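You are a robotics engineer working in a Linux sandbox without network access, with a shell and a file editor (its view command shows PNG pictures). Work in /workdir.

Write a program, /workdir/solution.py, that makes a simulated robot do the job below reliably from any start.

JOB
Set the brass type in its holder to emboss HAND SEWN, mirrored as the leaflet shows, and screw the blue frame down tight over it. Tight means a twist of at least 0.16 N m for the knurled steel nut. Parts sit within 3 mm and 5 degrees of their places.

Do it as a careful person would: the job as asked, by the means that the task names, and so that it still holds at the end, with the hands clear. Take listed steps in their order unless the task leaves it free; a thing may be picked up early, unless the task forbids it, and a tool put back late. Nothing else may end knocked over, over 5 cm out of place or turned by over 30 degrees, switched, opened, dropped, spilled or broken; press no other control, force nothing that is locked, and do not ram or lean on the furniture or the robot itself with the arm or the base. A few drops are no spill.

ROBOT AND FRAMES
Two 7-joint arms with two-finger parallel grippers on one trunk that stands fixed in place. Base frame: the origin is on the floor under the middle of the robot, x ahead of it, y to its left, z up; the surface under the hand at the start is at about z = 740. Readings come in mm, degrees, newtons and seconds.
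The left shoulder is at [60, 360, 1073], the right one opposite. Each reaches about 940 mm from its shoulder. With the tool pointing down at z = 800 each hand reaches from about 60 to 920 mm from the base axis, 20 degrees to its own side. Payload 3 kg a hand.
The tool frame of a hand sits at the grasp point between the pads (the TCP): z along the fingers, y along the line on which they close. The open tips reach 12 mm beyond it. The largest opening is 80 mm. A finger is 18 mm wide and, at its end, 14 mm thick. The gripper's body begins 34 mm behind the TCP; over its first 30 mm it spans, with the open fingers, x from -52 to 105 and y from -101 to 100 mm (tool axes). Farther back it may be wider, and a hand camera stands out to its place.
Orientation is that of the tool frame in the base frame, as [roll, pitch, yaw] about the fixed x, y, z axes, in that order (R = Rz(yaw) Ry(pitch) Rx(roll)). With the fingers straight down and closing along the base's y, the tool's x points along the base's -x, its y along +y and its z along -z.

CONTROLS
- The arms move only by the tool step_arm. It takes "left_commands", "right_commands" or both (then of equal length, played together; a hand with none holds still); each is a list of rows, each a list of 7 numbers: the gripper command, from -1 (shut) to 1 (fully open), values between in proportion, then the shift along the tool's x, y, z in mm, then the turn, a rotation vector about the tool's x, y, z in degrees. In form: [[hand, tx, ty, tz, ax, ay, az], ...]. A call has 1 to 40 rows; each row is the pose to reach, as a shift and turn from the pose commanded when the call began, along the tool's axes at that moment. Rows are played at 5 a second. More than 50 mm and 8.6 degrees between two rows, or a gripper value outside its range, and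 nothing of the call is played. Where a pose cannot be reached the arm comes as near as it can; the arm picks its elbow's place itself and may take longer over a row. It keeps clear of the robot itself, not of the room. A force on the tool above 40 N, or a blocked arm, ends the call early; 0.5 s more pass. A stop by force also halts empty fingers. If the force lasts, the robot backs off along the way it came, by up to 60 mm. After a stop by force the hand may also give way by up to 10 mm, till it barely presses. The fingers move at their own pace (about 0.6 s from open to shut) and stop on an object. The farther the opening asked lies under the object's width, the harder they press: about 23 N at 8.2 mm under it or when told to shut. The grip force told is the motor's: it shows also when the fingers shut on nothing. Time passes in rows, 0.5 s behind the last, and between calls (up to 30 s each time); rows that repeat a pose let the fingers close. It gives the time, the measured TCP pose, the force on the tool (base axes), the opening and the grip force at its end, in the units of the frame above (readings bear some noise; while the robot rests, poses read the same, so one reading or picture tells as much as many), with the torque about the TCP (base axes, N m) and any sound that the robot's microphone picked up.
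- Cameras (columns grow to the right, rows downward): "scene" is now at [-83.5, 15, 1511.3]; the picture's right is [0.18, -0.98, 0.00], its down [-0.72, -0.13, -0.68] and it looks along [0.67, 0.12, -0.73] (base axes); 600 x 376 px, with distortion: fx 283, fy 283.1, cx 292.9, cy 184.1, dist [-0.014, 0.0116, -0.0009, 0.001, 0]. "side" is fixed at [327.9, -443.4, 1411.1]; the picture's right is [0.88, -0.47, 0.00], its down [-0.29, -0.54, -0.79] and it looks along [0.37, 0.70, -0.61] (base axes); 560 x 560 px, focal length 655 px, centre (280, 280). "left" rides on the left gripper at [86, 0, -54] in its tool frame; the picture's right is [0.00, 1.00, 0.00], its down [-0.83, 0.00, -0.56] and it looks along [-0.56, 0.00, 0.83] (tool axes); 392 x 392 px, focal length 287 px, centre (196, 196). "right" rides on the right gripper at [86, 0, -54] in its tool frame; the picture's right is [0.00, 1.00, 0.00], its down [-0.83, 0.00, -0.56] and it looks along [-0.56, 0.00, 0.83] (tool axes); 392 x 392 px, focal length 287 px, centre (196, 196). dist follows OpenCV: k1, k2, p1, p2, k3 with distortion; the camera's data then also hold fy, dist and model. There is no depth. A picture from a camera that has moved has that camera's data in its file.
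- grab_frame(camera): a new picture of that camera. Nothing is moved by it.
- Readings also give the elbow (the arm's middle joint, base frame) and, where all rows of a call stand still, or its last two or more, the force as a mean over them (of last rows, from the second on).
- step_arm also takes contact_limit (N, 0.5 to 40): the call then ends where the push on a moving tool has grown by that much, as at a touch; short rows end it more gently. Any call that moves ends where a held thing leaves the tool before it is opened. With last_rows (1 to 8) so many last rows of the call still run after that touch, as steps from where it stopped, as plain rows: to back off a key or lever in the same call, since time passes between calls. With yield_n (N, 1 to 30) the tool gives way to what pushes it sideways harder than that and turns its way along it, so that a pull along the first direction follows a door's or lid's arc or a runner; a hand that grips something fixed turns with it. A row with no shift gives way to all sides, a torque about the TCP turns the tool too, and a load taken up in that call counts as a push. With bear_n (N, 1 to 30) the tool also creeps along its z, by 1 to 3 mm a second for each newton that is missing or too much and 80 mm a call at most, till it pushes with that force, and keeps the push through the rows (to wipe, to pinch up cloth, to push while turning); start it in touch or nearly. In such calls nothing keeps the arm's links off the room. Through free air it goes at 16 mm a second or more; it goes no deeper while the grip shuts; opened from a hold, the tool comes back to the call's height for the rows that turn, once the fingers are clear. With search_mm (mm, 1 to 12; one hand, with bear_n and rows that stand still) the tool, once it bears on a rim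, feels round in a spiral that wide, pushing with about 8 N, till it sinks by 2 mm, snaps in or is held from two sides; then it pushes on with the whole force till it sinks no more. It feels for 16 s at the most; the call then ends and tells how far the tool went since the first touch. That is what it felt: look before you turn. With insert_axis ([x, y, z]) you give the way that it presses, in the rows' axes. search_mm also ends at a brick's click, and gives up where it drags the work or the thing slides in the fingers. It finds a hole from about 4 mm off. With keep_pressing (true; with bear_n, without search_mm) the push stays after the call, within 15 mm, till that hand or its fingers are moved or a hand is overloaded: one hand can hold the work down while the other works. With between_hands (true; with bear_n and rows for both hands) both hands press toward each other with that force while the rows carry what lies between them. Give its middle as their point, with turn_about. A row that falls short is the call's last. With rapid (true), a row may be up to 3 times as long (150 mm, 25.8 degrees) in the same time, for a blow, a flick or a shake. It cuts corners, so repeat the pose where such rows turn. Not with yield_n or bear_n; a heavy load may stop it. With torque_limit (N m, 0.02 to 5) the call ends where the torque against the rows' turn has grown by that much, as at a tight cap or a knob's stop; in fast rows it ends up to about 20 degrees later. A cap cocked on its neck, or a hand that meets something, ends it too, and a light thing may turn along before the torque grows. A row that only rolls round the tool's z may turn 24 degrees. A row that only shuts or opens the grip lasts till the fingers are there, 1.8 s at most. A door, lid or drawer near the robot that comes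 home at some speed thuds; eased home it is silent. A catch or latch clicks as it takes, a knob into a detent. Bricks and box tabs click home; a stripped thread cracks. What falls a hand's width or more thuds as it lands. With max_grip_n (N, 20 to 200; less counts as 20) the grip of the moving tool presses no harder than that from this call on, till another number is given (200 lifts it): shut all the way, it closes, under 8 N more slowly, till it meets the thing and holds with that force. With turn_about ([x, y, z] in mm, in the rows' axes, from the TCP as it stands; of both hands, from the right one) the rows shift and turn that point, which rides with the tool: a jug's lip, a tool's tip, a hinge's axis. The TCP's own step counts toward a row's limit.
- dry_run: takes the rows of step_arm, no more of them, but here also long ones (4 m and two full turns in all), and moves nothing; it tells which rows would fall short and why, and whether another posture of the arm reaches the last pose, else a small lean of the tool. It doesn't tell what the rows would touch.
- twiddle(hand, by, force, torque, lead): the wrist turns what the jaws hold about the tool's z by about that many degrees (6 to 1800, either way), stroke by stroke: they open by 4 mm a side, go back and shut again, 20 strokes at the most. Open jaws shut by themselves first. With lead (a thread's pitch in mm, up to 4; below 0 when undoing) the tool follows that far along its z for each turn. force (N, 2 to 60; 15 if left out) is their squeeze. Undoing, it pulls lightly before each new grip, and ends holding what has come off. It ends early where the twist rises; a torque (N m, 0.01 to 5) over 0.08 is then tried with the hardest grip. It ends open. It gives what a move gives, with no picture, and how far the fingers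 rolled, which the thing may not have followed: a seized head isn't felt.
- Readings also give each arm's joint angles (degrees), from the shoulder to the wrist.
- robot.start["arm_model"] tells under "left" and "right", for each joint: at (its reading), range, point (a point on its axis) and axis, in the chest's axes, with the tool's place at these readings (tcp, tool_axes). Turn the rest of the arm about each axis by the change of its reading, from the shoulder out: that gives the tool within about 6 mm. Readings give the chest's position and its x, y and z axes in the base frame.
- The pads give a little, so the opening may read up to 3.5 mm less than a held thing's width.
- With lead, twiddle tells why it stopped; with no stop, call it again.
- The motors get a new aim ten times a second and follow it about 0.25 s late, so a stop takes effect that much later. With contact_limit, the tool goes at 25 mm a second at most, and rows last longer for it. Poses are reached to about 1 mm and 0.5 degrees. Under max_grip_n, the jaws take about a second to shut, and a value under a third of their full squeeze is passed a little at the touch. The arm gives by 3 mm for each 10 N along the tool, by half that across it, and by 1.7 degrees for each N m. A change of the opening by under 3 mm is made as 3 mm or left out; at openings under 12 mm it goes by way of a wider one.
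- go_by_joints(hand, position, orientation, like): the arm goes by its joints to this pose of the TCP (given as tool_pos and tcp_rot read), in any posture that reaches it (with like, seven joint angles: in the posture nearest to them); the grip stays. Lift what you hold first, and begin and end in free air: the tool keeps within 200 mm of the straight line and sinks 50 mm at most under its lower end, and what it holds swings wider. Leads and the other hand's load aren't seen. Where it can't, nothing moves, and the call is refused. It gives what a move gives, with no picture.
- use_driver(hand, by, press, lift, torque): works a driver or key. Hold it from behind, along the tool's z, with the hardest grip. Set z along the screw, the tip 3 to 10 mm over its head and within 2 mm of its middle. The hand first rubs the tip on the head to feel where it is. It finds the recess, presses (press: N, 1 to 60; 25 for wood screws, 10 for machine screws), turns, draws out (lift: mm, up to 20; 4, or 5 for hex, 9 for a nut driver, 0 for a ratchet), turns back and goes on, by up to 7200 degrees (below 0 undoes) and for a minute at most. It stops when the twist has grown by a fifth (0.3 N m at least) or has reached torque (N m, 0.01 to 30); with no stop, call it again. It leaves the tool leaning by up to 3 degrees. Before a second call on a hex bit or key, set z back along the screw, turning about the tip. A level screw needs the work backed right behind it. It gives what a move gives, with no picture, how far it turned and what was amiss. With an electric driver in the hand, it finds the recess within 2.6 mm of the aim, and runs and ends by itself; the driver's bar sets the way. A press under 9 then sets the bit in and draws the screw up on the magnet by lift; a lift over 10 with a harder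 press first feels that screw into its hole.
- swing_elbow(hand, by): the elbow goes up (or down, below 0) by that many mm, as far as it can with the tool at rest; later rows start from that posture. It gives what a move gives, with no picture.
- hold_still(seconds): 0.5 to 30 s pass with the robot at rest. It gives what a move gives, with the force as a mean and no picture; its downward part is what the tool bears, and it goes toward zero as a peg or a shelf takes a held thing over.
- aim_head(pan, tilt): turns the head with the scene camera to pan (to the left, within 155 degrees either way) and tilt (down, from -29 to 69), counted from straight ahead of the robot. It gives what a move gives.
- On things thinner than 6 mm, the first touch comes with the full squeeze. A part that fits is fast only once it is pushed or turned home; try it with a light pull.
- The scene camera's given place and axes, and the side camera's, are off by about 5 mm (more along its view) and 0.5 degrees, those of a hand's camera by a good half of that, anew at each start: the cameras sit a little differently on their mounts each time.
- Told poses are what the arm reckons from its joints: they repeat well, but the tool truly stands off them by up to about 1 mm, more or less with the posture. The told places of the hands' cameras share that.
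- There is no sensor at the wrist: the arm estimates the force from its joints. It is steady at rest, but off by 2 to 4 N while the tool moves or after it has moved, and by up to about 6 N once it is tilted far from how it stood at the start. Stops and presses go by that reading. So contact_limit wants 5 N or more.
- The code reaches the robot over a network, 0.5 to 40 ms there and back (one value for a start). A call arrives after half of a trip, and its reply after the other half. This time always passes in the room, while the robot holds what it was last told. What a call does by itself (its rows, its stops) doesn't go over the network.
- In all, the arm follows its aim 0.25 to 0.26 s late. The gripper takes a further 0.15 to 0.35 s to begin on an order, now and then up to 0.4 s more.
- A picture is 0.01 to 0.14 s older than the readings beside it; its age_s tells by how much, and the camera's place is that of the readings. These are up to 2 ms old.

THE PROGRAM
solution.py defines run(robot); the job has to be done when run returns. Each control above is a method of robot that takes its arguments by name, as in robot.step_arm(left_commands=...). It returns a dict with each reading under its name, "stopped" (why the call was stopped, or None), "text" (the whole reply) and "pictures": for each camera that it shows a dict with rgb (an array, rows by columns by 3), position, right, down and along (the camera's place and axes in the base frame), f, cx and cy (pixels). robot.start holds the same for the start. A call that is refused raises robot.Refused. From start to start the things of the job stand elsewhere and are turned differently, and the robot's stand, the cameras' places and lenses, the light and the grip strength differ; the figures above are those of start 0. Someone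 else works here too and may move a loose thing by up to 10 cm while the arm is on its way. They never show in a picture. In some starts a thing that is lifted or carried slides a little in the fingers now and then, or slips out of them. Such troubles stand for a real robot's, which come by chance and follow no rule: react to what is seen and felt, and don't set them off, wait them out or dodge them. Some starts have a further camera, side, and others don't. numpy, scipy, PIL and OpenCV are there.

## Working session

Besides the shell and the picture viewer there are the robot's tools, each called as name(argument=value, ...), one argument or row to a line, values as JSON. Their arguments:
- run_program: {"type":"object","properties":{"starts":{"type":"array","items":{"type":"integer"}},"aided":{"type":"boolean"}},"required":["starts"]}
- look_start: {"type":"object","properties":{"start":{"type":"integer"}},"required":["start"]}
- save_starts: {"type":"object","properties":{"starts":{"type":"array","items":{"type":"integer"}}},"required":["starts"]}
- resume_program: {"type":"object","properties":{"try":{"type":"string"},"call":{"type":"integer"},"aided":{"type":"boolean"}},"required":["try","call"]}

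Start 0 reads:
time: 0.0
left_tool_pos: [371.3, 427.1, 1077.1]
left_tcp_rot: [180.0, 0.0, 180.0]
left_contact_force: [0.0, 0.0, 0.0]
left_torque: [0.0, 0.0, 0.0]
left_gripper_width: 80.0
left_grasp_force: 0.1
left_joint angles: [-11.3, -42.9, -0.8, 156.2, -0.6, 66.7, -11.7]
left_elbow: [-92.1, 331.0, 1361.0]
right_tool_pos: [627.1, 30.4, 1085.7]
right_tcp_rot: [-180.0, 0.0, 180.0]
right_contact_force: [0.0, 0.0, 0.0]
right_torque: [0.0, 0.0, 0.0]
right_gripper_width: 80.0
right_grasp_force: 0.0
right_joint angles: [30.7, 25.2, 4.9, 81.5, -2.2, 73.3, 35.7]
right_elbow: [236.1, -247.1, 1323.9]
chest position: [-0.0, 0.0, 1073.1]
chest axes: [[1.0, 0.0, 0.0], [0.0, 1.0, 0.0], [0.0, 0.0, 1.0]]
head pan, tilt: [10.6, 47.2]
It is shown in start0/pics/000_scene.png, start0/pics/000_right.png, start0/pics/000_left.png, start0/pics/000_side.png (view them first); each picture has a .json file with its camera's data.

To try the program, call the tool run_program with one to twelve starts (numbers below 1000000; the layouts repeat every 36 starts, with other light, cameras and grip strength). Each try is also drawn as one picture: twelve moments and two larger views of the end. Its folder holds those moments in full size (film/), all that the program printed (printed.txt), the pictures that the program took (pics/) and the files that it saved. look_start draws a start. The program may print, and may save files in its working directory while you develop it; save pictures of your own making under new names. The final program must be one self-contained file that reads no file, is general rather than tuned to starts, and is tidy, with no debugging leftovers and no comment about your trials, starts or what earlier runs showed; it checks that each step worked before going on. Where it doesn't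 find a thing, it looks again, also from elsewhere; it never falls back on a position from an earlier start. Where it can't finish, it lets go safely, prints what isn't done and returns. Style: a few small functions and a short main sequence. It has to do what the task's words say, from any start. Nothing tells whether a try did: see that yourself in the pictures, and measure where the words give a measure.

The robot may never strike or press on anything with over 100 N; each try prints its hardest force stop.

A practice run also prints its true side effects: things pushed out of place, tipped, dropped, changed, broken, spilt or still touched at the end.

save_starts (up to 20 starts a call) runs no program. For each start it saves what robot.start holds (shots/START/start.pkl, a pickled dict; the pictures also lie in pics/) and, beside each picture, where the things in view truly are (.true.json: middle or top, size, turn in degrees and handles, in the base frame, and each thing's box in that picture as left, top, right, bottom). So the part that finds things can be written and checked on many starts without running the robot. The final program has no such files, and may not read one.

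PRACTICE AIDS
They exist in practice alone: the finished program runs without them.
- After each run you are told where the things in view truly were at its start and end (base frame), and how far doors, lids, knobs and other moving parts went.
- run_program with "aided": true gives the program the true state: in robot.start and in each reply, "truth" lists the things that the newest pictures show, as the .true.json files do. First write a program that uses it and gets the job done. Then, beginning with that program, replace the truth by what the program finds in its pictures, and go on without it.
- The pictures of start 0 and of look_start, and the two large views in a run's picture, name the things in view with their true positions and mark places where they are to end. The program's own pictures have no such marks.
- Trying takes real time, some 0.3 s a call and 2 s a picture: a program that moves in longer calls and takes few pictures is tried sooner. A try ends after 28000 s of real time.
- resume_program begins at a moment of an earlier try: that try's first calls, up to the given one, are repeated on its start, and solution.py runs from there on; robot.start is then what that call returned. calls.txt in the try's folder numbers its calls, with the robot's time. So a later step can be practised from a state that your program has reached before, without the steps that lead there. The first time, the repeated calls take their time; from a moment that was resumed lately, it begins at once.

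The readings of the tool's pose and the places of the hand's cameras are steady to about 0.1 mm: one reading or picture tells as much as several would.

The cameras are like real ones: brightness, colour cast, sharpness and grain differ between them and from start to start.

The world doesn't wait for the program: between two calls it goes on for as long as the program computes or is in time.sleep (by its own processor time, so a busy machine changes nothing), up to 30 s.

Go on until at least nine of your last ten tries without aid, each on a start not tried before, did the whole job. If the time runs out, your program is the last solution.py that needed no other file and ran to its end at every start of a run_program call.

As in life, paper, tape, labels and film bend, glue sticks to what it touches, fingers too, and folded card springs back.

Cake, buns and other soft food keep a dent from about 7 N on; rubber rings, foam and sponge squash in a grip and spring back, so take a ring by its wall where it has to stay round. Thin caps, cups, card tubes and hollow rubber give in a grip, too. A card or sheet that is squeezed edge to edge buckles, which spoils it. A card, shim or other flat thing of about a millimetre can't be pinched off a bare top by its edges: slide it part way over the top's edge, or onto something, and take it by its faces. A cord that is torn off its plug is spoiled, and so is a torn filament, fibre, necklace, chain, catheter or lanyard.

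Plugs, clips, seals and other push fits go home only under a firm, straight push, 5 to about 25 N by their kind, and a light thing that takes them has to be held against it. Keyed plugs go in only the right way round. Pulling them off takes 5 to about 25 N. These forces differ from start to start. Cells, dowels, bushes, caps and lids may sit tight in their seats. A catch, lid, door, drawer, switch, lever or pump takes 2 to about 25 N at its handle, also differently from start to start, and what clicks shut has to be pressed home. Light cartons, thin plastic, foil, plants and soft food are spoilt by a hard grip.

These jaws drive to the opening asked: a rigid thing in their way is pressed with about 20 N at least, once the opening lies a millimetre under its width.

```bash
cd /workdir; ls -laR . | head -50; cat start0/pics/*.json; nproc; python3 --version; pip list 2>/dev/null
```

```text
.:
total 16
drwxr-xr-x  4 agent agent 4096 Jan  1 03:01 .
drwxr-xr-x 22 root  root  4096 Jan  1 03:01 ..
drwxr-xr-x  2 agent agent 4096 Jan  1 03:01 pics
drwxr-xr-x  3 agent agent 4096 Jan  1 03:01 start0

./pics:
total 8
drwxr-xr-x 2 agent agent 4096 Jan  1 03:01 .
drwxr-xr-x 4 agent agent 4096 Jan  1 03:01 ..

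./start0:
total 12
drwxr-xr-x 3 agent agent 4096 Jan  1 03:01 .
drwxr-xr-x 4 agent agent 4096 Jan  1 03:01 ..
drwxr-xr-x 2 agent agent 4096 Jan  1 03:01 pics

./start0/pics:
total 1316
drwxr-xr-x 2 agent agent   4096 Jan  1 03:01 .
drwxr-xr-x 3 agent agent   4096 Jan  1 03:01 ..
-rw-r--r-- 1 agent agent    191 Jan  1  1970 000_left.json
-rw-r--r-- 1 agent agent 239710 Jan  1  1970 000_left.png
-rw-r--r-- 1 agent agent    189 Jan  1  1970 000_right.json
-rw-r--r-- 1 agent agent 220974 Jan  1  1970 000_right.png
-rw-r--r-- 1 agent agent    270 Jan  1  1970 000_scene.json
-rw-r--r-- 1 agent agent 362868 Jan  1  1970 000_scene.png
-rw-r--r-- 1 agent agent    195 Jan  1  1970 000_side.json
-rw-r--r-- 1 agent agent 494491 Jan  1  1970 000_side.png
{"position": [285.3, 427.6, 1131.7], "right": [-0.0001, 1.0, 0.0002], "down": [0.8258, -0.0, 0.5641], "along": [0.5641, 0.0002, -0.8258], "f": 287.2, "cx": 196.0, "cy": 196.0, "age_s": 0.037}{"position": [540.4, 31.0, 1140.0], "right": [-0.0011, 1.0, 0.0006], "down": [0.8258, 0.0006, 0.564], "along": [0.564, 0.001, -0.8258], "f": 287.2, "cx": 196.0, "cy": 196.0, "age_s": 0.042}{"position": [-83.5, 15.0, 1511.3], "right": [0.1837, -0.983, 0.0], "down": [-0.7215, -0.1348, -0.6792], "along": [0.6676, 0.1248, -0.734], "f": 283.0, "cx": 292.9, "cy": 184.1, "fy": 283.1, "dist": [-0.014, 0.0116, -0.0009, 0.001, 0], "model": "radial", "age_s": 0.053}{"position": [327.9, -443.4, 1411.1], "right": [0.882, -0.4713, 0.0], "down": [-0.2872, -0.5374, -0.793], "along": [0.3737, 0.6994, -0.6093], "f": 655.3, "cx": 280.0, "cy": 280.0, "age_s": 0.049}2
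Python 3.13.15
```

View /workdir/start0/pics/000_scene.png

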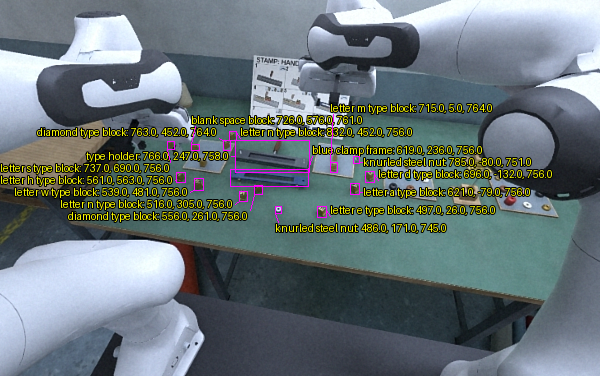

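View /workdir/start0/pics/000_right.png

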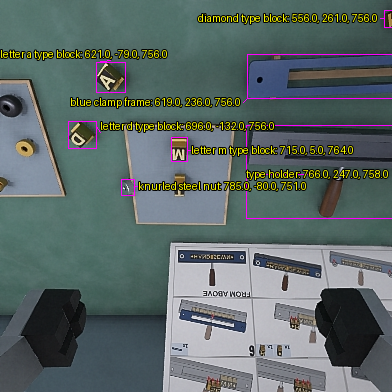

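View /workdir/start0/pics/000_left.png

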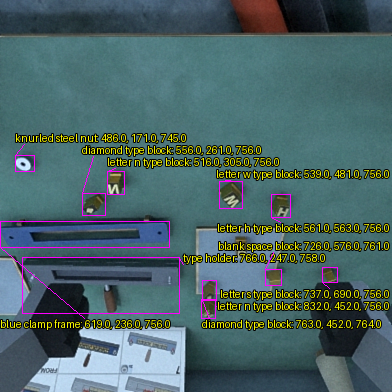

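View /workdir/start0/pics/000_side.png

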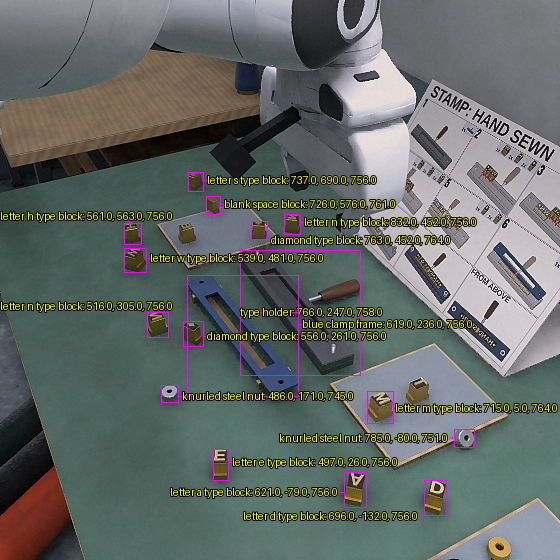

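save_starts(
  starts=[0,1,2,3,4,5,6,7,8,9,10,11,12,13,14,15,16,17],
)

```text
shots/0: start.pkl, pics/000_scene.true.json, pics/000_right.true.json, pics/000_left.true.json, pics/000_side.true.json
shots/1: start.pkl, pics/000_scene.true.json, pics/000_right.true.json, pics/000_left.true.json, pics/000_side.true.json
shots/2: start.pkl, pics/000_scene.true.json, pics/000_right.true.json, pics/000_left.true.json, pics/000_side.true.json
shots/3: start.pkl, pics/000_scene.true.json, pics/000_right.true.json, pics/000_left.true.json, pics/000_side.true.json
shots/4: start.pkl, pics/000_scene.true.json, pics/000_right.true.json, pics/000_left.true.json, pics/000_side.true.json
shots/5: start.pkl, pics/000_scene.true.json, pics/000_right.true.json, pics/000_left.true.json, pics/000_side.true.json
shots/6: start.pkl, pics/000_scene.true.json, pics/000_right.true.json, pics/000_left.true.json, pics/000_side.true.json
shots/7: start.pkl, pics/000_scene.true.json, pics/000_right.true.json, pics/000_left.true.json, pics/000_side.true.json
shots/8: start.pkl, pics/000_scene.true.json, pics/000_right.true.json, pics/000_left.true.json, pics/000_side.true.json
shots/9: start.pkl, pics/000_scene.true.json, pics/000_right.true.json, pics/000_left.true.json, pics/000_side.true.json
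shots/10: start.pkl, pics/000_scene.true.json, pics/000_right.true.json, pics/000_left.true.json, pics/000_side.true.json
shots/11: start.pkl, pics/000_scene.true.json, pics/000_right.true.json, pics/000_left.true.json, pics/000_side.true.json
shots/12: start.pkl, pics/000_scene.true.json, pics/000_right.true.json, pics/000_left.true.json, pics/000_side.true.json
shots/13: start.pkl, pics/000_scene.true.json, pics/000_right.true.json, pics/000_left.true.json, pics/000_side.true.json
shots/14: start.pkl, pics/000_scene.true.json, pics/000_right.true.json, pics/000_left.true.json, pics/000_side.true.json
shots/15: start.pkl, pics/000_scene.true.json, pics/000_right.true.json, pics/000_left.true.json, pics/000_side.true.json
shots/16: start.pkl, pics/000_scene.true.json, pics/000_right.true.json, pics/000_left.true.json, pics/000_side.true.json
shots/17: start.pkl, pics/000_scene.true.json, pics/000_right.true.json, pics/000_left.true.json, pics/000_side.true.json
```

save_starts(
  starts=[18,19,20,21,22,23,24,25,26,27,28,29,30,31,32,33,34,35],
)

```text
shots/18: start.pkl, pics/000_scene.true.json, pics/000_right.true.json, pics/000_left.true.json, pics/000_side.true.json
shots/19: start.pkl, pics/000_scene.true.json, pics/000_right.true.json, pics/000_left.true.json, pics/000_side.true.json
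shots/20: start.pkl, pics/000_scene.true.json, pics/000_right.true.json, pics/000_left.true.json, pics/000_side.true.json
shots/21: start.pkl, pics/000_scene.true.json, pics/000_right.true.json, pics/000_left.true.json, pics/000_side.true.json
shots/22: start.pkl, pics/000_scene.true.json, pics/000_right.true.json, pics/000_left.true.json, pics/000_side.true.json
shots/23: start.pkl, pics/000_scene.true.json, pics/000_right.true.json, pics/000_left.true.json, pics/000_side.true.json
shots/24: start.pkl, pics/000_scene.true.json, pics/000_right.true.json, pics/000_left.true.json, pics/000_side.true.json
shots/25: start.pkl, pics/000_scene.true.json, pics/000_right.true.json, pics/000_left.true.json, pics/000_side.true.json
shots/26: start.pkl, pics/000_scene.true.json, pics/000_right.true.json, pics/000_left.true.json, pics/000_side.true.json
shots/27: start.pkl, pics/000_scene.true.json, pics/000_right.true.json, pics/000_left.true.json, pics/000_side.true.json
shots/28: start.pkl, pics/000_scene.true.json, pics/000_right.true.json, pics/000_left.true.json, pics/000_side.true.json
shots/29: start.pkl, pics/000_scene.true.json, pics/000_right.true.json, pics/000_left.true.json, pics/000_side.true.json
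shots/30: start.pkl, pics/000_scene.true.json, pics/000_right.true.json, pics/000_left.true.json, pics/000_side.true.json
shots/31: start.pkl, pics/000_scene.true.json, pics/000_right.true.json, pics/000_left.true.json, pics/000_side.true.json
shots/32: start.pkl, pics/000_scene.true.json, pics/000_right.true.json, pics/000_left.true.json, pics/000_side.true.json
shots/33: start.pkl, pics/000_scene.true.json, pics/000_right.true.json, pics/000_left.true.json, pics/000_side.true.json
shots/34: start.pkl, pics/000_scene.true.json, pics/000_right.true.json, pics/000_left.true.json, pics/000_side.true.json
shots/35: start.pkl, pics/000_scene.true.json, pics/000_right.true.json, pics/000_left.true.json, pics/000_side.true.json
```

```bash
cd /workdir; ls -R shots/0; cat shots/0/pics/000_scene.true.json; echo; python3 -c "
import pickle
d=pickle.load(open('shots/0/start.pkl','rb'))
for k,v in d.items():
    if k=='pictures':
        for c,p in v.items(): print(c,{a:(b if a!='rgb' else b.shape) for a,b in p.items()})
    else: print(k,':',v)
"; python3 -c "
import numpy, scipy, cv2, PIL
print(numpy.__version__, scipy.__version__, cv2.__version__, PIL.__version__)"; free -g
```

```text
shots/0:
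pics
start.pkl

shots/0/pics:
000_left.json
000_left.png
000_left.true.json
000_right.json
000_right.png
000_right.true.json
000_scene.json
000_scene.png
000_scene.true.json
000_side.json
000_side.png
000_side.true.json
{"time_s": 0.0, "things": [{"name": "type holder", "centre": [766.0, 247.0, 758.0], "size": [289.0, 147.0, 37.0], "yaw": -92.0, "tilt": 0, "foot_top_z": [740.0, 777.0], "box": [235, 140, 309, 172]}, {"name": "diamond type block", "centre": [763.0, 452.0, 764.0], "size": [14.0, 27.0, 32.0], "yaw": -122.0, "tilt": 0, "foot_top_z": [748.0, 780.0], "box": [223, 140, 230, 150]}, {"name": "letter n type block", "centre": [832.0, 452.0, 756.0], "size": [16.0, 27.0, 32.0], "yaw": -133.0, "tilt": 0, "foot_top_z": [740.0, 772.0], "box": [229, 131, 236, 140]}, {"name": "letter w type block", "centre": [539.0, 481.0, 756.0], "size": [25.0, 27.0, 32.0], "yaw": -140.0, "tilt": 0, "foot_top_z": [740.0, 772.0], "box": [194, 178, 203, 190]}, {"name": "letter e type block", "centre": [497.0, 26.0, 756.0], "size": [16.0, 27.0, 32.0], "yaw": 153.0, "tilt": 0, "foot_top_z": [740.0, 772.0], "box": [317, 206, 326, 217]}, {"name": "letter s type block", "centre": [737.0, 690.0, 756.0], "size": [16.0, 27.0, 32.0], "yaw": 121.0, "tilt": 0, "foot_top_z": [740.0, 772.0], "box": [167, 141, 174, 149]}, {"name": "blank space block", "centre": [726.0, 576.0, 761.0], "size": [12.0, 27.0, 26.0], "yaw": 12.0, "tilt": 0, "foot_top_z": [748.0, 774.0], "box": [191, 144, 199, 150]}, {"name": "letter d type block", "centre": [696.0, -132.0, 756.0], "size": [18.0, 27.0, 32.0], "yaw": 131.0, "tilt": 0, "foot_top_z": [740.0, 772.0], "box": [365, 171, 374, 182]}, {"name": "letter n type block", "centre": [516.0, 305.0, 756.0], "size": [16.0, 27.0, 32.0], "yaw": -90.0, "tilt": 0, "foot_top_z": [740.0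, 772.0], "box": [239, 191, 247, 201]}, {"name": "letter a type block", "centre": [621.0, -79.0, 756.0], "size": [19.0, 27.0, 32.0], "yaw": 137.0, "tilt": 0, "foot_top_z": [740.0, 772.0], "box": [350, 183, 359, 194]}, {"name": "letter h type block", "centre": [561.0, 563.0, 756.0], "size": [17.0, 27.0, 32.0], "yaw": 79.0, "tilt": 0, "foot_top_z": [740.0, 772.0], "box": [176, 172, 185, 182]}, {"name": "diamond type block", "centre": [556.0, 261.0, 756.0], "size": [14.0, 27.0, 32.0], "yaw": -153.0, "tilt": 0, "foot_top_z": [740.0, 772.0], "box": [254, 185, 262, 194]}, {"name": "blue clamp frame", "centre": [619.0, 236.0, 756.0], "size": [285.0, 44.0, 5.0], "yaw": -88.0, "tilt": 0, "foot_top_z": [754.0, 759.0], "box": [230, 169, 308, 186]}, {"name": "knurled steel nut", "centre": [785.0, -80.0, 751.0], "size": [22.0, 21.0, 11.0], "yaw": -150.0, "tilt": 45, "foot_top_z": [736.0, 766.0], "box": [353, 156, 359, 163]}, {"name": "knurled steel nut", "centre": [486.0, 171.0, 745.0], "size": [22.0, 21.0, 11.0], "yaw": -50.0, "tilt": 0, "foot_top_z": [740.0, 751.0], "box": [275, 206, 281, 213]}, {"name": "letter m type block", "centre": [715.0, 5.0, 764.0], "size": [20.0, 27.0, 32.0], "yaw": -91.0, "tilt": 0, "foot_top_z": [748.0, 780.0], "box": [330, 162, 337, 172]}]}
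stopped : None
text : time: 0.0
left_tool_pos: [371.3, 427.1, 1077.1]
left_tcp_rot: [180.0, 0.0, 180.0]
left_contact_force: [0.0, 0.0, 0.0]
left_torque: [0.0, 0.0, 0.0]
left_gripper_width: 80.0
left_grasp_force: 0.1
left_joint angles: [-11.3, -42.9, -0.8, 156.2, -0.6, 66.7, -11.7]
left_elbow: [-92.1, 331.0, 1361.0]
right_tool_pos: [627.1, 30.4, 1085.7]
right_tcp_rot: [-180.0, 0.0, 180.0]
right_contact_force: [0.0, 0.0, 0.0]
right_torque: [0.0, 0.0, 0.0]
right_gripper_width: 80.0
right_grasp_force: 0.0
right_joint angles: [30.7, 25.2, 4.9, 81.5, -2.2, 73.3, 35.7]
right_elbow: [236.1, -247.1, 1323.9]
chest position: [-0.0, 0.0, 1073.1]
chest axes: [[1.0, 0.0, 0.0], [0.0, 1.0, 0.0], [0.0, 0.0, 1.0]]
head pan, tilt: [10.6, 47.2]
time : 0.0
left_tool_pos : [371.3, 427.1, 1077.1]
left_tcp_rot : [180.0, 0.0, 180.0]
left_contact_force : [0.0, 0.0, 0.0]
left_torque : [0.0, 0.0, 0.0]
left_gripper_width : 80.0
left_grasp_force : 0.1
left_joint angles : [-11.3, -42.9, -0.8, 156.2, -0.6, 66.7, -11.7]
left_elbow : [-92.1, 331.0, 1361.0]
right_tool_pos : [627.1, 30.4, 1085.7]
right_tcp_rot : [-180.0, 0.0, 180.0]
right_contact_force : [0.0, 0.0, 0.0]
right_torque : [0.0, 0.0, 0.0]
right_gripper_width : 80.0
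right_grasp_force : 0.0
right_joint angles : [30.7, 25.2, 4.9, 81.5, -2.2, 73.3, 35.7]
right_elbow : [236.1, -247.1, 1323.9]
chest position : [-0.0, 0.0, 1073.1]
chest axes : [[1.0, 0.0, 0.0], [0.0, 1.0, 0.0], [0.0, 0.0, 1.0]]
head pan, tilt : [10.6, 47.2]
scene {'position': array([ -83.5,   15. , 1511.3]), 'right': array([ 0.1837, -0.983 ,  0.    ]), 'down': array([-0.7215, -0.1348, -0.6792]), 'along': array([ 0.6676,  0.1248, -0.734 ]), 'f': 283.0, 'cx': 292.9, 'cy': 184.1, 'fy': 283.1, 'dist': array([-0.014 ,  0.0116, -0.0009,  0.001 ,  0.    ]), 'model': 'radial', 'age_s': 0.053, 'rgb': (376, 600, 3)}
right {'position': array([ 540.4,   31. , 1140. ]), 'right': array([-1.1e-03,  1.0e+00,  6.0e-04]), 'down': array([8.258e-01, 6.000e-04, 5.640e-01]), 'along': array([ 0.564 ,  0.001 , -0.8258]), 'f': 287.2, 'cx': 196.0, 'cy': 196.0, 'age_s': 0.042, 'rgb': (392, 392, 3)}
left {'position': array([ 285.3,  427.6, 1131.7]), 'right': array([-1.e-04,  1.e+00,  2.e-04]), 'down': array([ 0.8258, -0.    ,  0.5641]), 'along': array([ 5.641e-01,  2.000e-04, -8.258e-01]), 'f': 287.2, 'cx': 196.0, 'cy': 196.0, 'age_s': 0.037, 'rgb': (392, 392, 3)}
side {'position': array([ 327.9, -443.4, 1411.1]), 'right': array([ 0.882 , -0.4713,  0.    ]), 'down': array([-0.2872, -0.5374, -0.793 ]), 'along': array([ 0.3737,  0.6994, -0.6093]), 'f': 655.3, 'cx': 280.0, 'cy': 280.0, 'age_s': 0.049, 'rgb': (560, 560, 3)}
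arm_model : {'left': {'at': [-11.32, -42.9, -0.76, 156.23, -0.57, 66.67, -11.66], 'range': [[-164.0, 164.0], [-99.0, 99.0], [-164.0, 164.0], [6.0, 174.0], [-164.0, 164.0], [-33.0, 179.0], [-209.0, 119.0]], 'point': [[60.0, 360.0, 0.0], [60.0, 360.0, 0.0], [-150.9, 317.8, 231.5], [-91.9, 330.7, 287.6], [285.3, 409.3, 211.3], [285.3, 409.3, 211.3], [371.5, 427.1, 104.3]], 'axis': [[0.0, 0.0, -1.0], [-0.1963, 0.9806, 0.0], [0.6675, 0.1336, -0.7325], [-0.2058, 0.9785, -0.0091], [-0.8993, -0.1855, 0.396], [-0.202, 0.9794, 0.0], [-0.0001, 0.0, 1.0]], 'slides': [False, False, False, False, False, False, False], 'tcp': [371.5, 427.1, 4.3], 'tool_axes': [[-1.0, 0.0001, -0.0001], [0.0001, 1.0, 0.0], [0.0001, 0.0, -1.0]]}, 'right': {'at': [30.72, 25.22, 4.89, 81.55, -2.18, 73.33, 35.75], 'range': [[-164.0, 164.0], [-99.0, 99.0], [-164.0, 164.0], [6.0, 174.0], [-164.0, 164.0], [-33.0, 179.0], [-209.0, 119.0]], 'point': [[60.0, -360.0, 0.0], [60.0, -360.0, 0.0], [175.7, -291.2, 285.9], [236.1, -247.2, 250.9], [555.6, -20.9, 219.7], [555.6, -20.9, 219.7], [627.0, 30.6, 112.7]], 'axis': [[0.0, 0.0, 1.0], [-0.5108, 0.8597, 0.0], [0.3663, 0.2176, 0.9047], [-0.5753, 0.8171, 0.0363], [0.7773, 0.56, -0.2869], [-0.5846, 0.8114, -0.0001], [0.0001, 0.0, -1.0]], 'slides': [False, False, False, False, False, False, False], 'tcp': [627.0, 30.5, 12.7], 'tool_axes': [[-1.0, -0.0004, -0.0001], [-0.0004, 1.0, 0.0], [0.0001, 0.0, -1.0]]}}
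2.3.5 1.16.1 4.12.0 12.3.0
               total        used        free      shared  buff/cache   available
Mem:               3           0           3           0           0           3
Swap:              0           0           0
```

```bash
cd /workdir; mkdir -p v; cat > ov.py <<'E'
import json,glob,pickle
for s in range(36):
    th={}
    allt=[]
    for c in ['scene','right','left','side']:
        try: t=json.load(open(f'shots/{s}/pics/000_{c}.true.json'))
        except: continue
        for x in t['things']:
            key=(x['name'],tuple(x['centre']))
            th[key]=x
    d=pickle.load(open(f'shots/{s}/start.pkl','rb'))
    print('START',s,list(d['pictures']),d['left_tool_pos'],d['right_tool_pos'],d['head pan, tilt'])
    for k in sorted(th):
        x=th[k]
        print('   ',x['name'],x['centre'],x['size'],x['yaw'],x['tilt'],x['foot_top_z'],{a:b for a,b in x.items() if a not in('name','centre','size','yaw','tilt','foot_top_z','box')} or '')
E
python3 ov.py > ov.txt; head -150 ov.txt
python3 -c "
from PIL import Image
for c in ['scene','right','left','side']:
    im=Image.open(f'shots/0/pics/000_{c}.png'); im.resize((im.width*3 if c!='side' else im.width*2,im.height*3 if c!='side' else im.height*2),Image.LANCZOS).save(f'v/s0_{c}.png')
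"
```

```text
START 0 ['scene', 'right', 'left', 'side'] [371.3, 427.1, 1077.1] [627.1, 30.4, 1085.7] [10.6, 47.2]
    blank space block [726.0, 576.0, 761.0] [12.0, 27.0, 26.0] 12.0 0 [748.0, 774.0] 
    blue clamp frame [619.0, 236.0, 756.0] [285.0, 44.0, 5.0] -88.0 0 [754.0, 759.0] 
    diamond type block [556.0, 261.0, 756.0] [14.0, 27.0, 32.0] -153.0 0 [740.0, 772.0] 
    diamond type block [763.0, 452.0, 764.0] [14.0, 27.0, 32.0] -122.0 0 [748.0, 780.0] 
    knurled steel nut [486.0, 171.0, 745.0] [22.0, 21.0, 11.0] -50.0 0 [740.0, 751.0] 
    knurled steel nut [785.0, -80.0, 751.0] [22.0, 21.0, 11.0] -150.0 45 [736.0, 766.0] 
    letter a type block [621.0, -79.0, 756.0] [19.0, 27.0, 32.0] 137.0 0 [740.0, 772.0] 
    letter d type block [696.0, -132.0, 756.0] [18.0, 27.0, 32.0] 131.0 0 [740.0, 772.0] 
    letter e type block [497.0, 26.0, 756.0] [16.0, 27.0, 32.0] 153.0 0 [740.0, 772.0] 
    letter h type block [561.0, 563.0, 756.0] [17.0, 27.0, 32.0] 79.0 0 [740.0, 772.0] 
    letter m type block [715.0, 5.0, 764.0] [20.0, 27.0, 32.0] -91.0 0 [748.0, 780.0] 
    letter n type block [516.0, 305.0, 756.0] [16.0, 27.0, 32.0] -90.0 0 [740.0, 772.0] 
    letter n type block [832.0, 452.0, 756.0] [16.0, 27.0, 32.0] -133.0 0 [740.0, 772.0] 
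    letter s type block [737.0, 690.0, 756.0] [16.0, 27.0, 32.0] 121.0 0 [740.0, 772.0] 
    letter w type block [539.0, 481.0, 756.0] [25.0, 27.0, 32.0] -140.0 0 [740.0, 772.0] 
    type holder [766.0, 247.0, 758.0] [289.0, 147.0, 37.0] -92.0 0 [740.0, 777.0] 
START 1 ['scene', 'right', 'left', 'side'] [429.2, 418.8, 1036.6] [409.0, -36.1, 1067.3] [8.3, 49.0]
    blank space block [678.0, 524.0, 761.0] [12.0, 27.0, 26.0] 164.0 0 [748.0, 774.0] 
    blue clamp frame [585.0, 219.0, 756.0] [285.0, 44.0, 5.0] -90.0 0 [754.0, 759.0] 
    diamond type block [393.0, 34.0, 756.0] [14.0, 27.0, 32.0] 53.0 0 [740.0, 772.0] 
    diamond type block [450.0, 182.0, 756.0] [14.0, 27.0, 32.0] 54.0 0 [740.0, 772.0] 
    knurled steel nut [479.0, 52.0, 745.0] [22.0, 21.0, 11.0] 57.0 0 [740.0, 751.0] 
    knurled steel nut [627.0, -151.0, 753.0] [22.0, 21.0, 11.0] 74.0 0 [748.0, 759.0] 
    letter a type block [755.0, -77.0, 764.0] [19.0, 27.0, 32.0] 163.0 0 [748.0, 780.0] 
    letter b type block [595.0, 455.0, 764.0] [18.0, 27.0, 32.0] -90.0 0 [748.0, 780.0] 
    letter d type block [571.0, -94.0, 756.0] [18.0, 27.0, 32.0] 94.0 0 [740.0, 772.0] 
    letter e type block [822.0, 191.0, 756.0] [16.0, 27.0, 32.0] 57.0 0 [740.0, 772.0] 
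    letter h type block [488.0, 112.0, 756.0] [17.0, 27.0, 32.0] -161.0 0 [740.0, 772.0] 
    letter n type block [578.0, 409.0, 764.0] [16.0, 27.0, 32.0] 63.0 0 [748.0, 780.0] 
    letter n type block [810.0, 305.0, 756.0] [16.0, 27.0, 32.0] 49.0 0 [740.0, 772.0] 
    letter s type block [439.0, 311.0, 756.0] [16.0, 27.0, 32.0] -31.0 0 [740.0, 772.0] 
    letter w type block [710.0, 402.0, 764.0] [25.0, 27.0, 32.0] -13.0 0 [748.0, 780.0] 
    type holder [703.0, 200.0, 758.0] [289.0, 147.0, 37.0] -90.0 0 [740.0, 777.0] 
START 2 ['scene', 'right', 'left', 'side'] [421.3, 491.1, 1088.6] [575.1, 116.3, 1060.2] [20.9, 48.6]
    blank space block [449.0, 627.0, 753.0] [12.0, 27.0, 26.0] -106.0 0 [740.0, 766.0] 
    blue clamp frame [580.0, 258.0, 756.0] [285.0, 44.0, 5.0] -89.0 0 [754.0, 759.0] 
    diamond type block [477.0, 119.0, 756.0] [14.0, 27.0, 32.0] 13.0 0 [740.0, 772.0] 
    diamond type block [792.0, 573.0, 756.0] [14.0, 27.0, 32.0] 177.0 0 [740.0, 772.0] 
    knurled steel nut [416.0, 30.0, 745.0] [22.0, 21.0, 11.0] 160.0 0 [740.0, 751.0] 
    knurled steel nut [807.0, -161.0, 745.0] [22.0, 21.0, 11.0] -117.0 0 [740.0, 751.0] 
    letter a type block [520.0, 84.0, 756.0] [19.0, 27.0, 32.0] 171.0 0 [740.0, 772.0] 
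    letter d type block [789.0, 30.0, 756.0] [18.0, 27.0, 32.0] 161.0 0 [740.0, 772.0] 
    letter e type block [598.0, -129.0, 756.0] [16.0, 27.0, 32.0] -81.0 0 [740.0, 772.0] 
    letter h type block [786.0, 446.0, 756.0] [17.0, 27.0, 32.0] -160.0 0 [740.0, 772.0] 
    letter m type block [595.0, -5.0, 764.0] [20.0, 27.0, 32.0] -90.0 0 [748.0, 780.0] 
    letter n type block [501.0, 234.0, 756.0] [16.0, 27.0, 32.0] -23.0 0 [740.0, 772.0] 
    letter n type block [861.0, 495.0, 756.0] [16.0, 27.0, 32.0] 143.0 0 [740.0, 772.0] 
    letter s type block [522.0, 341.0, 756.0] [16.0, 27.0, 32.0] 41.0 0 [740.0, 772.0] 
    letter w type block [689.0, 574.0, 764.0] [25.0, 27.0, 32.0] 33.0 0 [748.0, 780.0] 
    type holder [726.0, 248.0, 758.0] [289.0, 147.0, 37.0] -85.0 0 [740.0, 777.0] 
START 3 ['scene', 'right', 'left', 'side'] [412.2, 310.9, 982.5] [539.0, -154.0, 1045.5] [12.2, 43.9]
    blank space block [536.0, 253.0, 753.0] [12.0, 27.0, 26.0] -81.0 0 [740.0, 767.0] 
    blue clamp frame [615.0, 150.0, 756.0] [285.0, 44.0, 5.0] -90.0 0 [754.0, 759.0] 
    diamond type block [556.0, 290.0, 756.0] [14.0, 27.0, 32.0] -100.0 0 [740.0, 772.0] 
    diamond type block [723.0, -156.0, 756.0] [14.0, 27.0, 32.0] -67.0 0 [740.0, 772.0] 
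    knurled steel nut [494.0, 185.0, 745.0] [22.0, 21.0, 11.0] 103.0 0 [740.0, 751.0] 
    knurled steel nut [556.0, -157.0, 753.0] [22.0, 21.0, 11.0] 66.0 0 [748.0, 759.0] 
    letter a type block [650.0, -175.0, 764.0] [19.0, 27.0, 32.0] 97.0 0 [748.0, 780.0] 
    letter d type block [550.0, 195.0, 756.0] [18.0, 27.0, 32.0] -99.0 0 [740.0, 772.0] 
    letter e type block [765.0, -144.0, 756.0] [16.0, 27.0, 32.0] 172.0 0 [740.0, 772.0] 
    letter h type block [485.0, 240.0, 756.0] [17.0, 27.0, 32.0] 39.0 0 [740.0, 772.0] 
    letter m type block [540.0, -97.0, 764.0] [20.0, 27.0, 32.0] -108.0 0 [748.0, 780.0] 
    letter n type block [499.0, 399.0, 756.0] [16.0, 27.0, 32.0] -27.0 0 [740.0, 772.0] 
    letter n type block [840.0, 344.0, 756.0] [16.0, 27.0, 32.0] 35.0 0 [740.0, 772.0] 
    letter s type block [695.0, 572.0, 756.0] [16.0, 27.0, 32.0] 8.0 0 [740.0, 772.0] 
    letter w type block [901.0, 366.0, 756.0] [25.0, 27.0, 32.0] -60.0 0 [740.0, 772.0] 
    type holder [746.0, 159.0, 758.0] [289.0, 147.0, 37.0] -85.0 0 [740.0, 777.0] 
START 4 ['scene', 'right', 'left', 'side'] [469.0, 454.4, 980.5] [480.3, -68.6, 1039.2] [5.4, 47.9]
    blank space block [685.0, 361.0, 761.0] [12.0, 27.0, 26.0] -20.0 0 [748.0, 774.0] 
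    blue clamp frame [618.0, 145.0, 756.0] [285.0, 44.0, 5.0] -86.0 0 [754.0, 759.0] 
    diamond type block [504.0, 125.0, 756.0] [14.0, 27.0, 32.0] 34.0 0 [740.0, 772.0] 
    diamond type block [552.0, 283.0, 756.0] [14.0, 27.0, 32.0] 101.0 0 [740.0, 772.0] 
    knurled steel nut [501.0, -147.0, 745.0] [22.0, 21.0, 11.0] -29.0 0 [740.0, 751.0] 
    knurled steel nut [520.0, -220.0, 745.0] [22.0, 21.0, 11.0] -95.0 0 [740.0, 751.0] 
    letter a type block [513.0, 175.0, 756.0] [19.0, 27.0, 32.0] 64.0 0 [740.0, 772.0] 
    letter b type block [645.0, 405.0, 764.0] [18.0, 27.0, 32.0] -90.0 0 [748.0, 780.0] 
    letter d type block [823.0, -29.0, 749.0] [18.0, 27.0, 32.0] -178.0 90 [740.0, 757.0] 
    letter e type block [510.0, -40.0, 756.0] [16.0, 27.0, 32.0] -24.0 0 [740.0, 772.0] 
    letter h type block [792.0, 429.0, 764.0] [17.0, 27.0, 32.0] 167.0 0 [748.0, 780.0] 
    letter n type block [546.0, 396.0, 756.0] [16.0, 27.0, 32.0] -78.0 0 [740.0, 772.0] 
    letter n type block [561.0, 534.0, 756.0] [16.0, 27.0, 32.0] -179.0 0 [740.0, 772.0] 
    letter s type block [644.0, 511.0, 748.0] [16.0, 27.0, 32.0] -164.0 90 [740.0, 756.0] 
    letter w type block [478.0, 359.0, 756.0] [25.0, 27.0, 32.0] 118.0 0 [740.0, 772.0] 
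    type holder [763.0, 152.0, 758.0] [289.0, 147.0, 37.0] -84.0 0 [740.0, 777.0] 
START 5 ['scene', 'right', 'left', 'side'] [511.2, 404.0, 1036.5] [482.9, -44.6, 1006.8] [8.6, 50.2]
    blank space block [805.0, 335.0, 753.0] [12.0, 27.0, 26.0] -113.0 0 [740.0, 766.0] 
    blue clamp frame [515.0, 100.0, 756.0] [285.0, 44.0, 5.0] -90.0 0 [754.0, 759.0] 
    diamond type block [481.0, -116.0, 747.0] [14.0, 27.0, 32.0] -44.0 90 [740.0, 754.0] 
    diamond type block [653.0, 505.0, 756.0] [14.0, 27.0, 32.0] -105.0 0 [740.0, 772.0] 
    knurled steel nut [646.0, -155.0, 753.0] [22.0, 21.0, 11.0] -161.0 0 [748.0, 759.0] 
    knurled steel nut [758.0, -22.0, 745.0] [22.0, 21.0, 11.0] -33.0 0 [740.0, 751.0] 
    letter a type block [742.0, -164.0, 756.0] [19.0, 27.0, 32.0] -165.0 0 [740.0, 772.0] 
    letter d type block [646.0, -225.0, 764.0] [18.0, 27.0, 32.0] 93.0 0 [748.0, 780.0] 
    letter e type block [350.0, -141.0, 756.0] [16.0, 27.0, 32.0] -100.0 0 [740.0, 772.0] 
    letter h type block [444.0, -32.0, 756.0] [17.0, 27.0, 32.0] 111.0 0 [740.0, 772.0] 
    letter m type block [537.0, -164.0, 764.0] [20.0, 27.0, 32.0] -90.0 0 [748.0, 780.0] 
    letter n type block [484.0, 405.0, 748.0] [16.0, 27.0, 32.0] 144.0 90 [740.0, 756.0] 
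    letter n type block [757.0, 276.0, 756.0] [16.0, 27.0, 32.0] -132.0 0 [740.0, 772.0] 
    letter s type block [673.0, 391.0, 764.0] [16.0, 27.0, 32.0] -177.0 0 [748.0, 780.0] 
    letter w type block [422.0, 314.0, 756.0] [25.0, 27.0, 32.0] -169.0 0 [740.0, 772.0] 
    type holder [653.0, 100.0, 758.0] [289.0, 147.0, 37.0] -90.0 0 [740.0, 777.0] 
START 6 ['scene', 'right', 'left', 'side'] [493.1, 489.9, 986.1] [689.5, -19.6, 992.1] [25.4, 50.5]
    blank space block [406.0, 387.0, 753.0] [12.0, 27.0, 26.0] 35.0 0 [740.0, 766.0] 
    blue clamp frame [517.0, 255.0, 756.0] [285.0, 44.0, 5.0] -85.0 0 [754.0, 759.0] 
    diamond type block [453.0, -59.0, 756.0] [14.0, 27.0, 32.0] 156.0 0 [740.0, 772.0] 
    diamond type block [454.0, 642.0, 756.0] [14.0, 27.0, 32.0] -63.0 0 [740.0, 772.0] 
    knurled steel nut [733.0, -52.0, 745.0] [22.0, 21.0, 11.0] -40.0 0 [740.0, 751.0] 
    knurled steel nut [742.0, 50.0, 745.0] [22.0, 21.0, 11.0] -107.0 0 [740.0, 751.0] 
    letter a type block [454.0, -127.0, 756.0] [19.0, 27.0, 32.0] -19.0 0 [740.0, 772.0] 
    letter b type block [533.0, 526.0, 764.0] [18.0, 27.0, 32.0] -95.0 0 [748.0, 780.0] 
    letter d type block [676.0, 108.0, 752.0] [18.0, 27.0, 32.0] -26.0 100 [736.0, 768.0] 
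    letter e type block [471.0, 59.0, 756.0] [16.0, 27.0, 32.0] 20.0 0 [740.0, 772.0] 
    letter h type block [403.0, 258.0, 756.0] [17.0, 27.0, 32.0] 161.0 0 [740.0, 772.0] 
    letter n type block [586.0, 577.0, 764.0] [16.0, 27.0, 32.0] 35.0 0 [748.0, 780.0] 
    letter n type block [738.0, 480.0, 756.0] [16.0, 27.0, 32.0] -86.0 0 [740.0, 772.0] 
    letter s type block [381.0, 435.0, 756.0] [16.0, 27.0, 32.0] -61.0 0 [740.0, 772.0] 
    letter w type block [817.0, 453.0, 756.0] [25.0, 27.0, 32.0] -111.0 0 [740.0, 772.0] 
    type holder [667.0, 260.0, 758.0] [289.0, 147.0, 37.0] -93.0 0 [740.0, 777.0] 
START 7 ['scene', 'right', 'left', 'side'] [427.1, 370.5, 1003.5] [483.6, -45.3, 1029.1] [7.9, 48.8]
    blank space block [389.0, 277.0, 753.0] [12.0, 27.0, 26.0] 33.0 0 [740.0, 766.0] 
    blue clamp frame [576.0, 157.0, 756.0] [285.0, 44.0, 5.0] -91.0 0 [754.0, 759.0] 
    diamond type block [475.0, -31.0, 756.0] [14.0, 27.0, 32.0] 165.0 0 [740.0, 772.0] 
    diamond type block [728.0, 345.0, 764.0] [14.0, 27.0, 32.0] -143.0 0 [748.0, 780.0] 
    knurled steel nut [456.0, -110.0, 745.0] [22.0, 21.0, 11.0] 99.0 0 [740.0, 751.0] 
    knurled steel nut [788.0, -57.0, 745.0] [22.0, 21.0, 11.0] -146.0 0 [740.0, 751.0] 
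    letter a type block [451.0, 85.0, 756.0] [19.0, 27.0, 32.0] 101.0 0 [740.0, 772.0] 
    letter d type block [655.0, -36.0, 764.0] [18.0, 27.0, 32.0] -73.0 0 [748.0, 780.0] 
    letter e type block [503.0, -226.0, 756.0] [16.0, 27.0, 32.0] -21.0 0 [740.0, 772.0] 
    letter h type block [728.0, 446.0, 764.0] [17.0, 27.0, 32.0] -48.0 0 [748.0, 780.0] 
    letter m type block [595.0, -105.0, 764.0] [20.0, 27.0, 32.0] -90.0 0 [748.0, 780.0] 
    letter n type block [437.0, 223.0, 756.0] [16.0, 27.0, 32.0] -121.0 0 [740.0, 772.0] 
    letter n type block [706.0, 553.0, 756.0] [16.0, 27.0, 32.0] -51.0 0 [740.0, 772.0] 
    letter s type block [479.0, 452.0, 756.0] [16.0, 27.0, 32.0] -54.0 0 [740.0, 772.0] 
    letter w type block [453.0, 165.0, 756.0] [25.0, 27.0, 32.0] 101.0 0 [740.0, 772.0] 
    type holder [726.0, 151.0, 758.0] [289.0, 147.0, 37.0] -96.0 0 [740.0, 777.0] 
START 8 ['scene', 'right', 'left', 'side'] [525.9, 418.0, 1025.7] [588.5, 34.1, 1061.8] [15.5, 47.2]
    blank space block [807.0, 119.0, 753.0] [12.0, 27.0, 26.0] -135.0 0 [740.0, 766.0] 
    blue clamp frame [568.0, 238.0, 756.0] [285.0, 44.0, 5.0] -90.0 0 [754.0, 759.0] 
    diamond type block [741.0, 470.0, 764.0] [14.0, 27.0, 32.0] -33.0 0 [748.0, 780.0] 
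    diamond type block [770.0, 11.0, 756.0] [14.0, 27.0, 32.0] 58.0 0 [740.0, 772.0] 
    knurled steel nut [418.0, 186.0, 745.0] [22.0, 21.0, 11.0] -11.0 0 [740.0, 751.0] 
    knurled steel nut [520.0, 56.0, 745.0] [22.0, 21.0, 11.0] 164.0 0 [740.0, 751.0] 
    letter a type block [437.0, 243.0, 756.0] [19.0, 27.0, 32.0] -116.0 0 [740.0, 772.0] 
    letter b type block [595.0, 505.0, 764.0] [18.0, 27.0, 32.0] -90.0 0 [748.0, 780.0] 
    letter d type block [576.0, -64.0, 764.0] [18.0, 27.0, 32.0] -62.0 0 [748.0, 780.0] 
    letter e type block [794.0, -75.0, 756.0] [16.0, 27.0, 32.0] 48.0 0 [740.0, 772.0] 
    letter h type block [537.0, 536.0, 756.0] [17.0, 27.0, 32.0] 70.0 0 [740.0, 772.0] 
    letter n type block [467.0, 565.0, 756.0] [16.0, 27.0, 32.0] 18.0 0 [740.0, 772.0] 
    letter n type block [505.0, 466.0, 756.0] [16.0, 27.0, 32.0] 153.0 0 [740.0, 772.0] 
```

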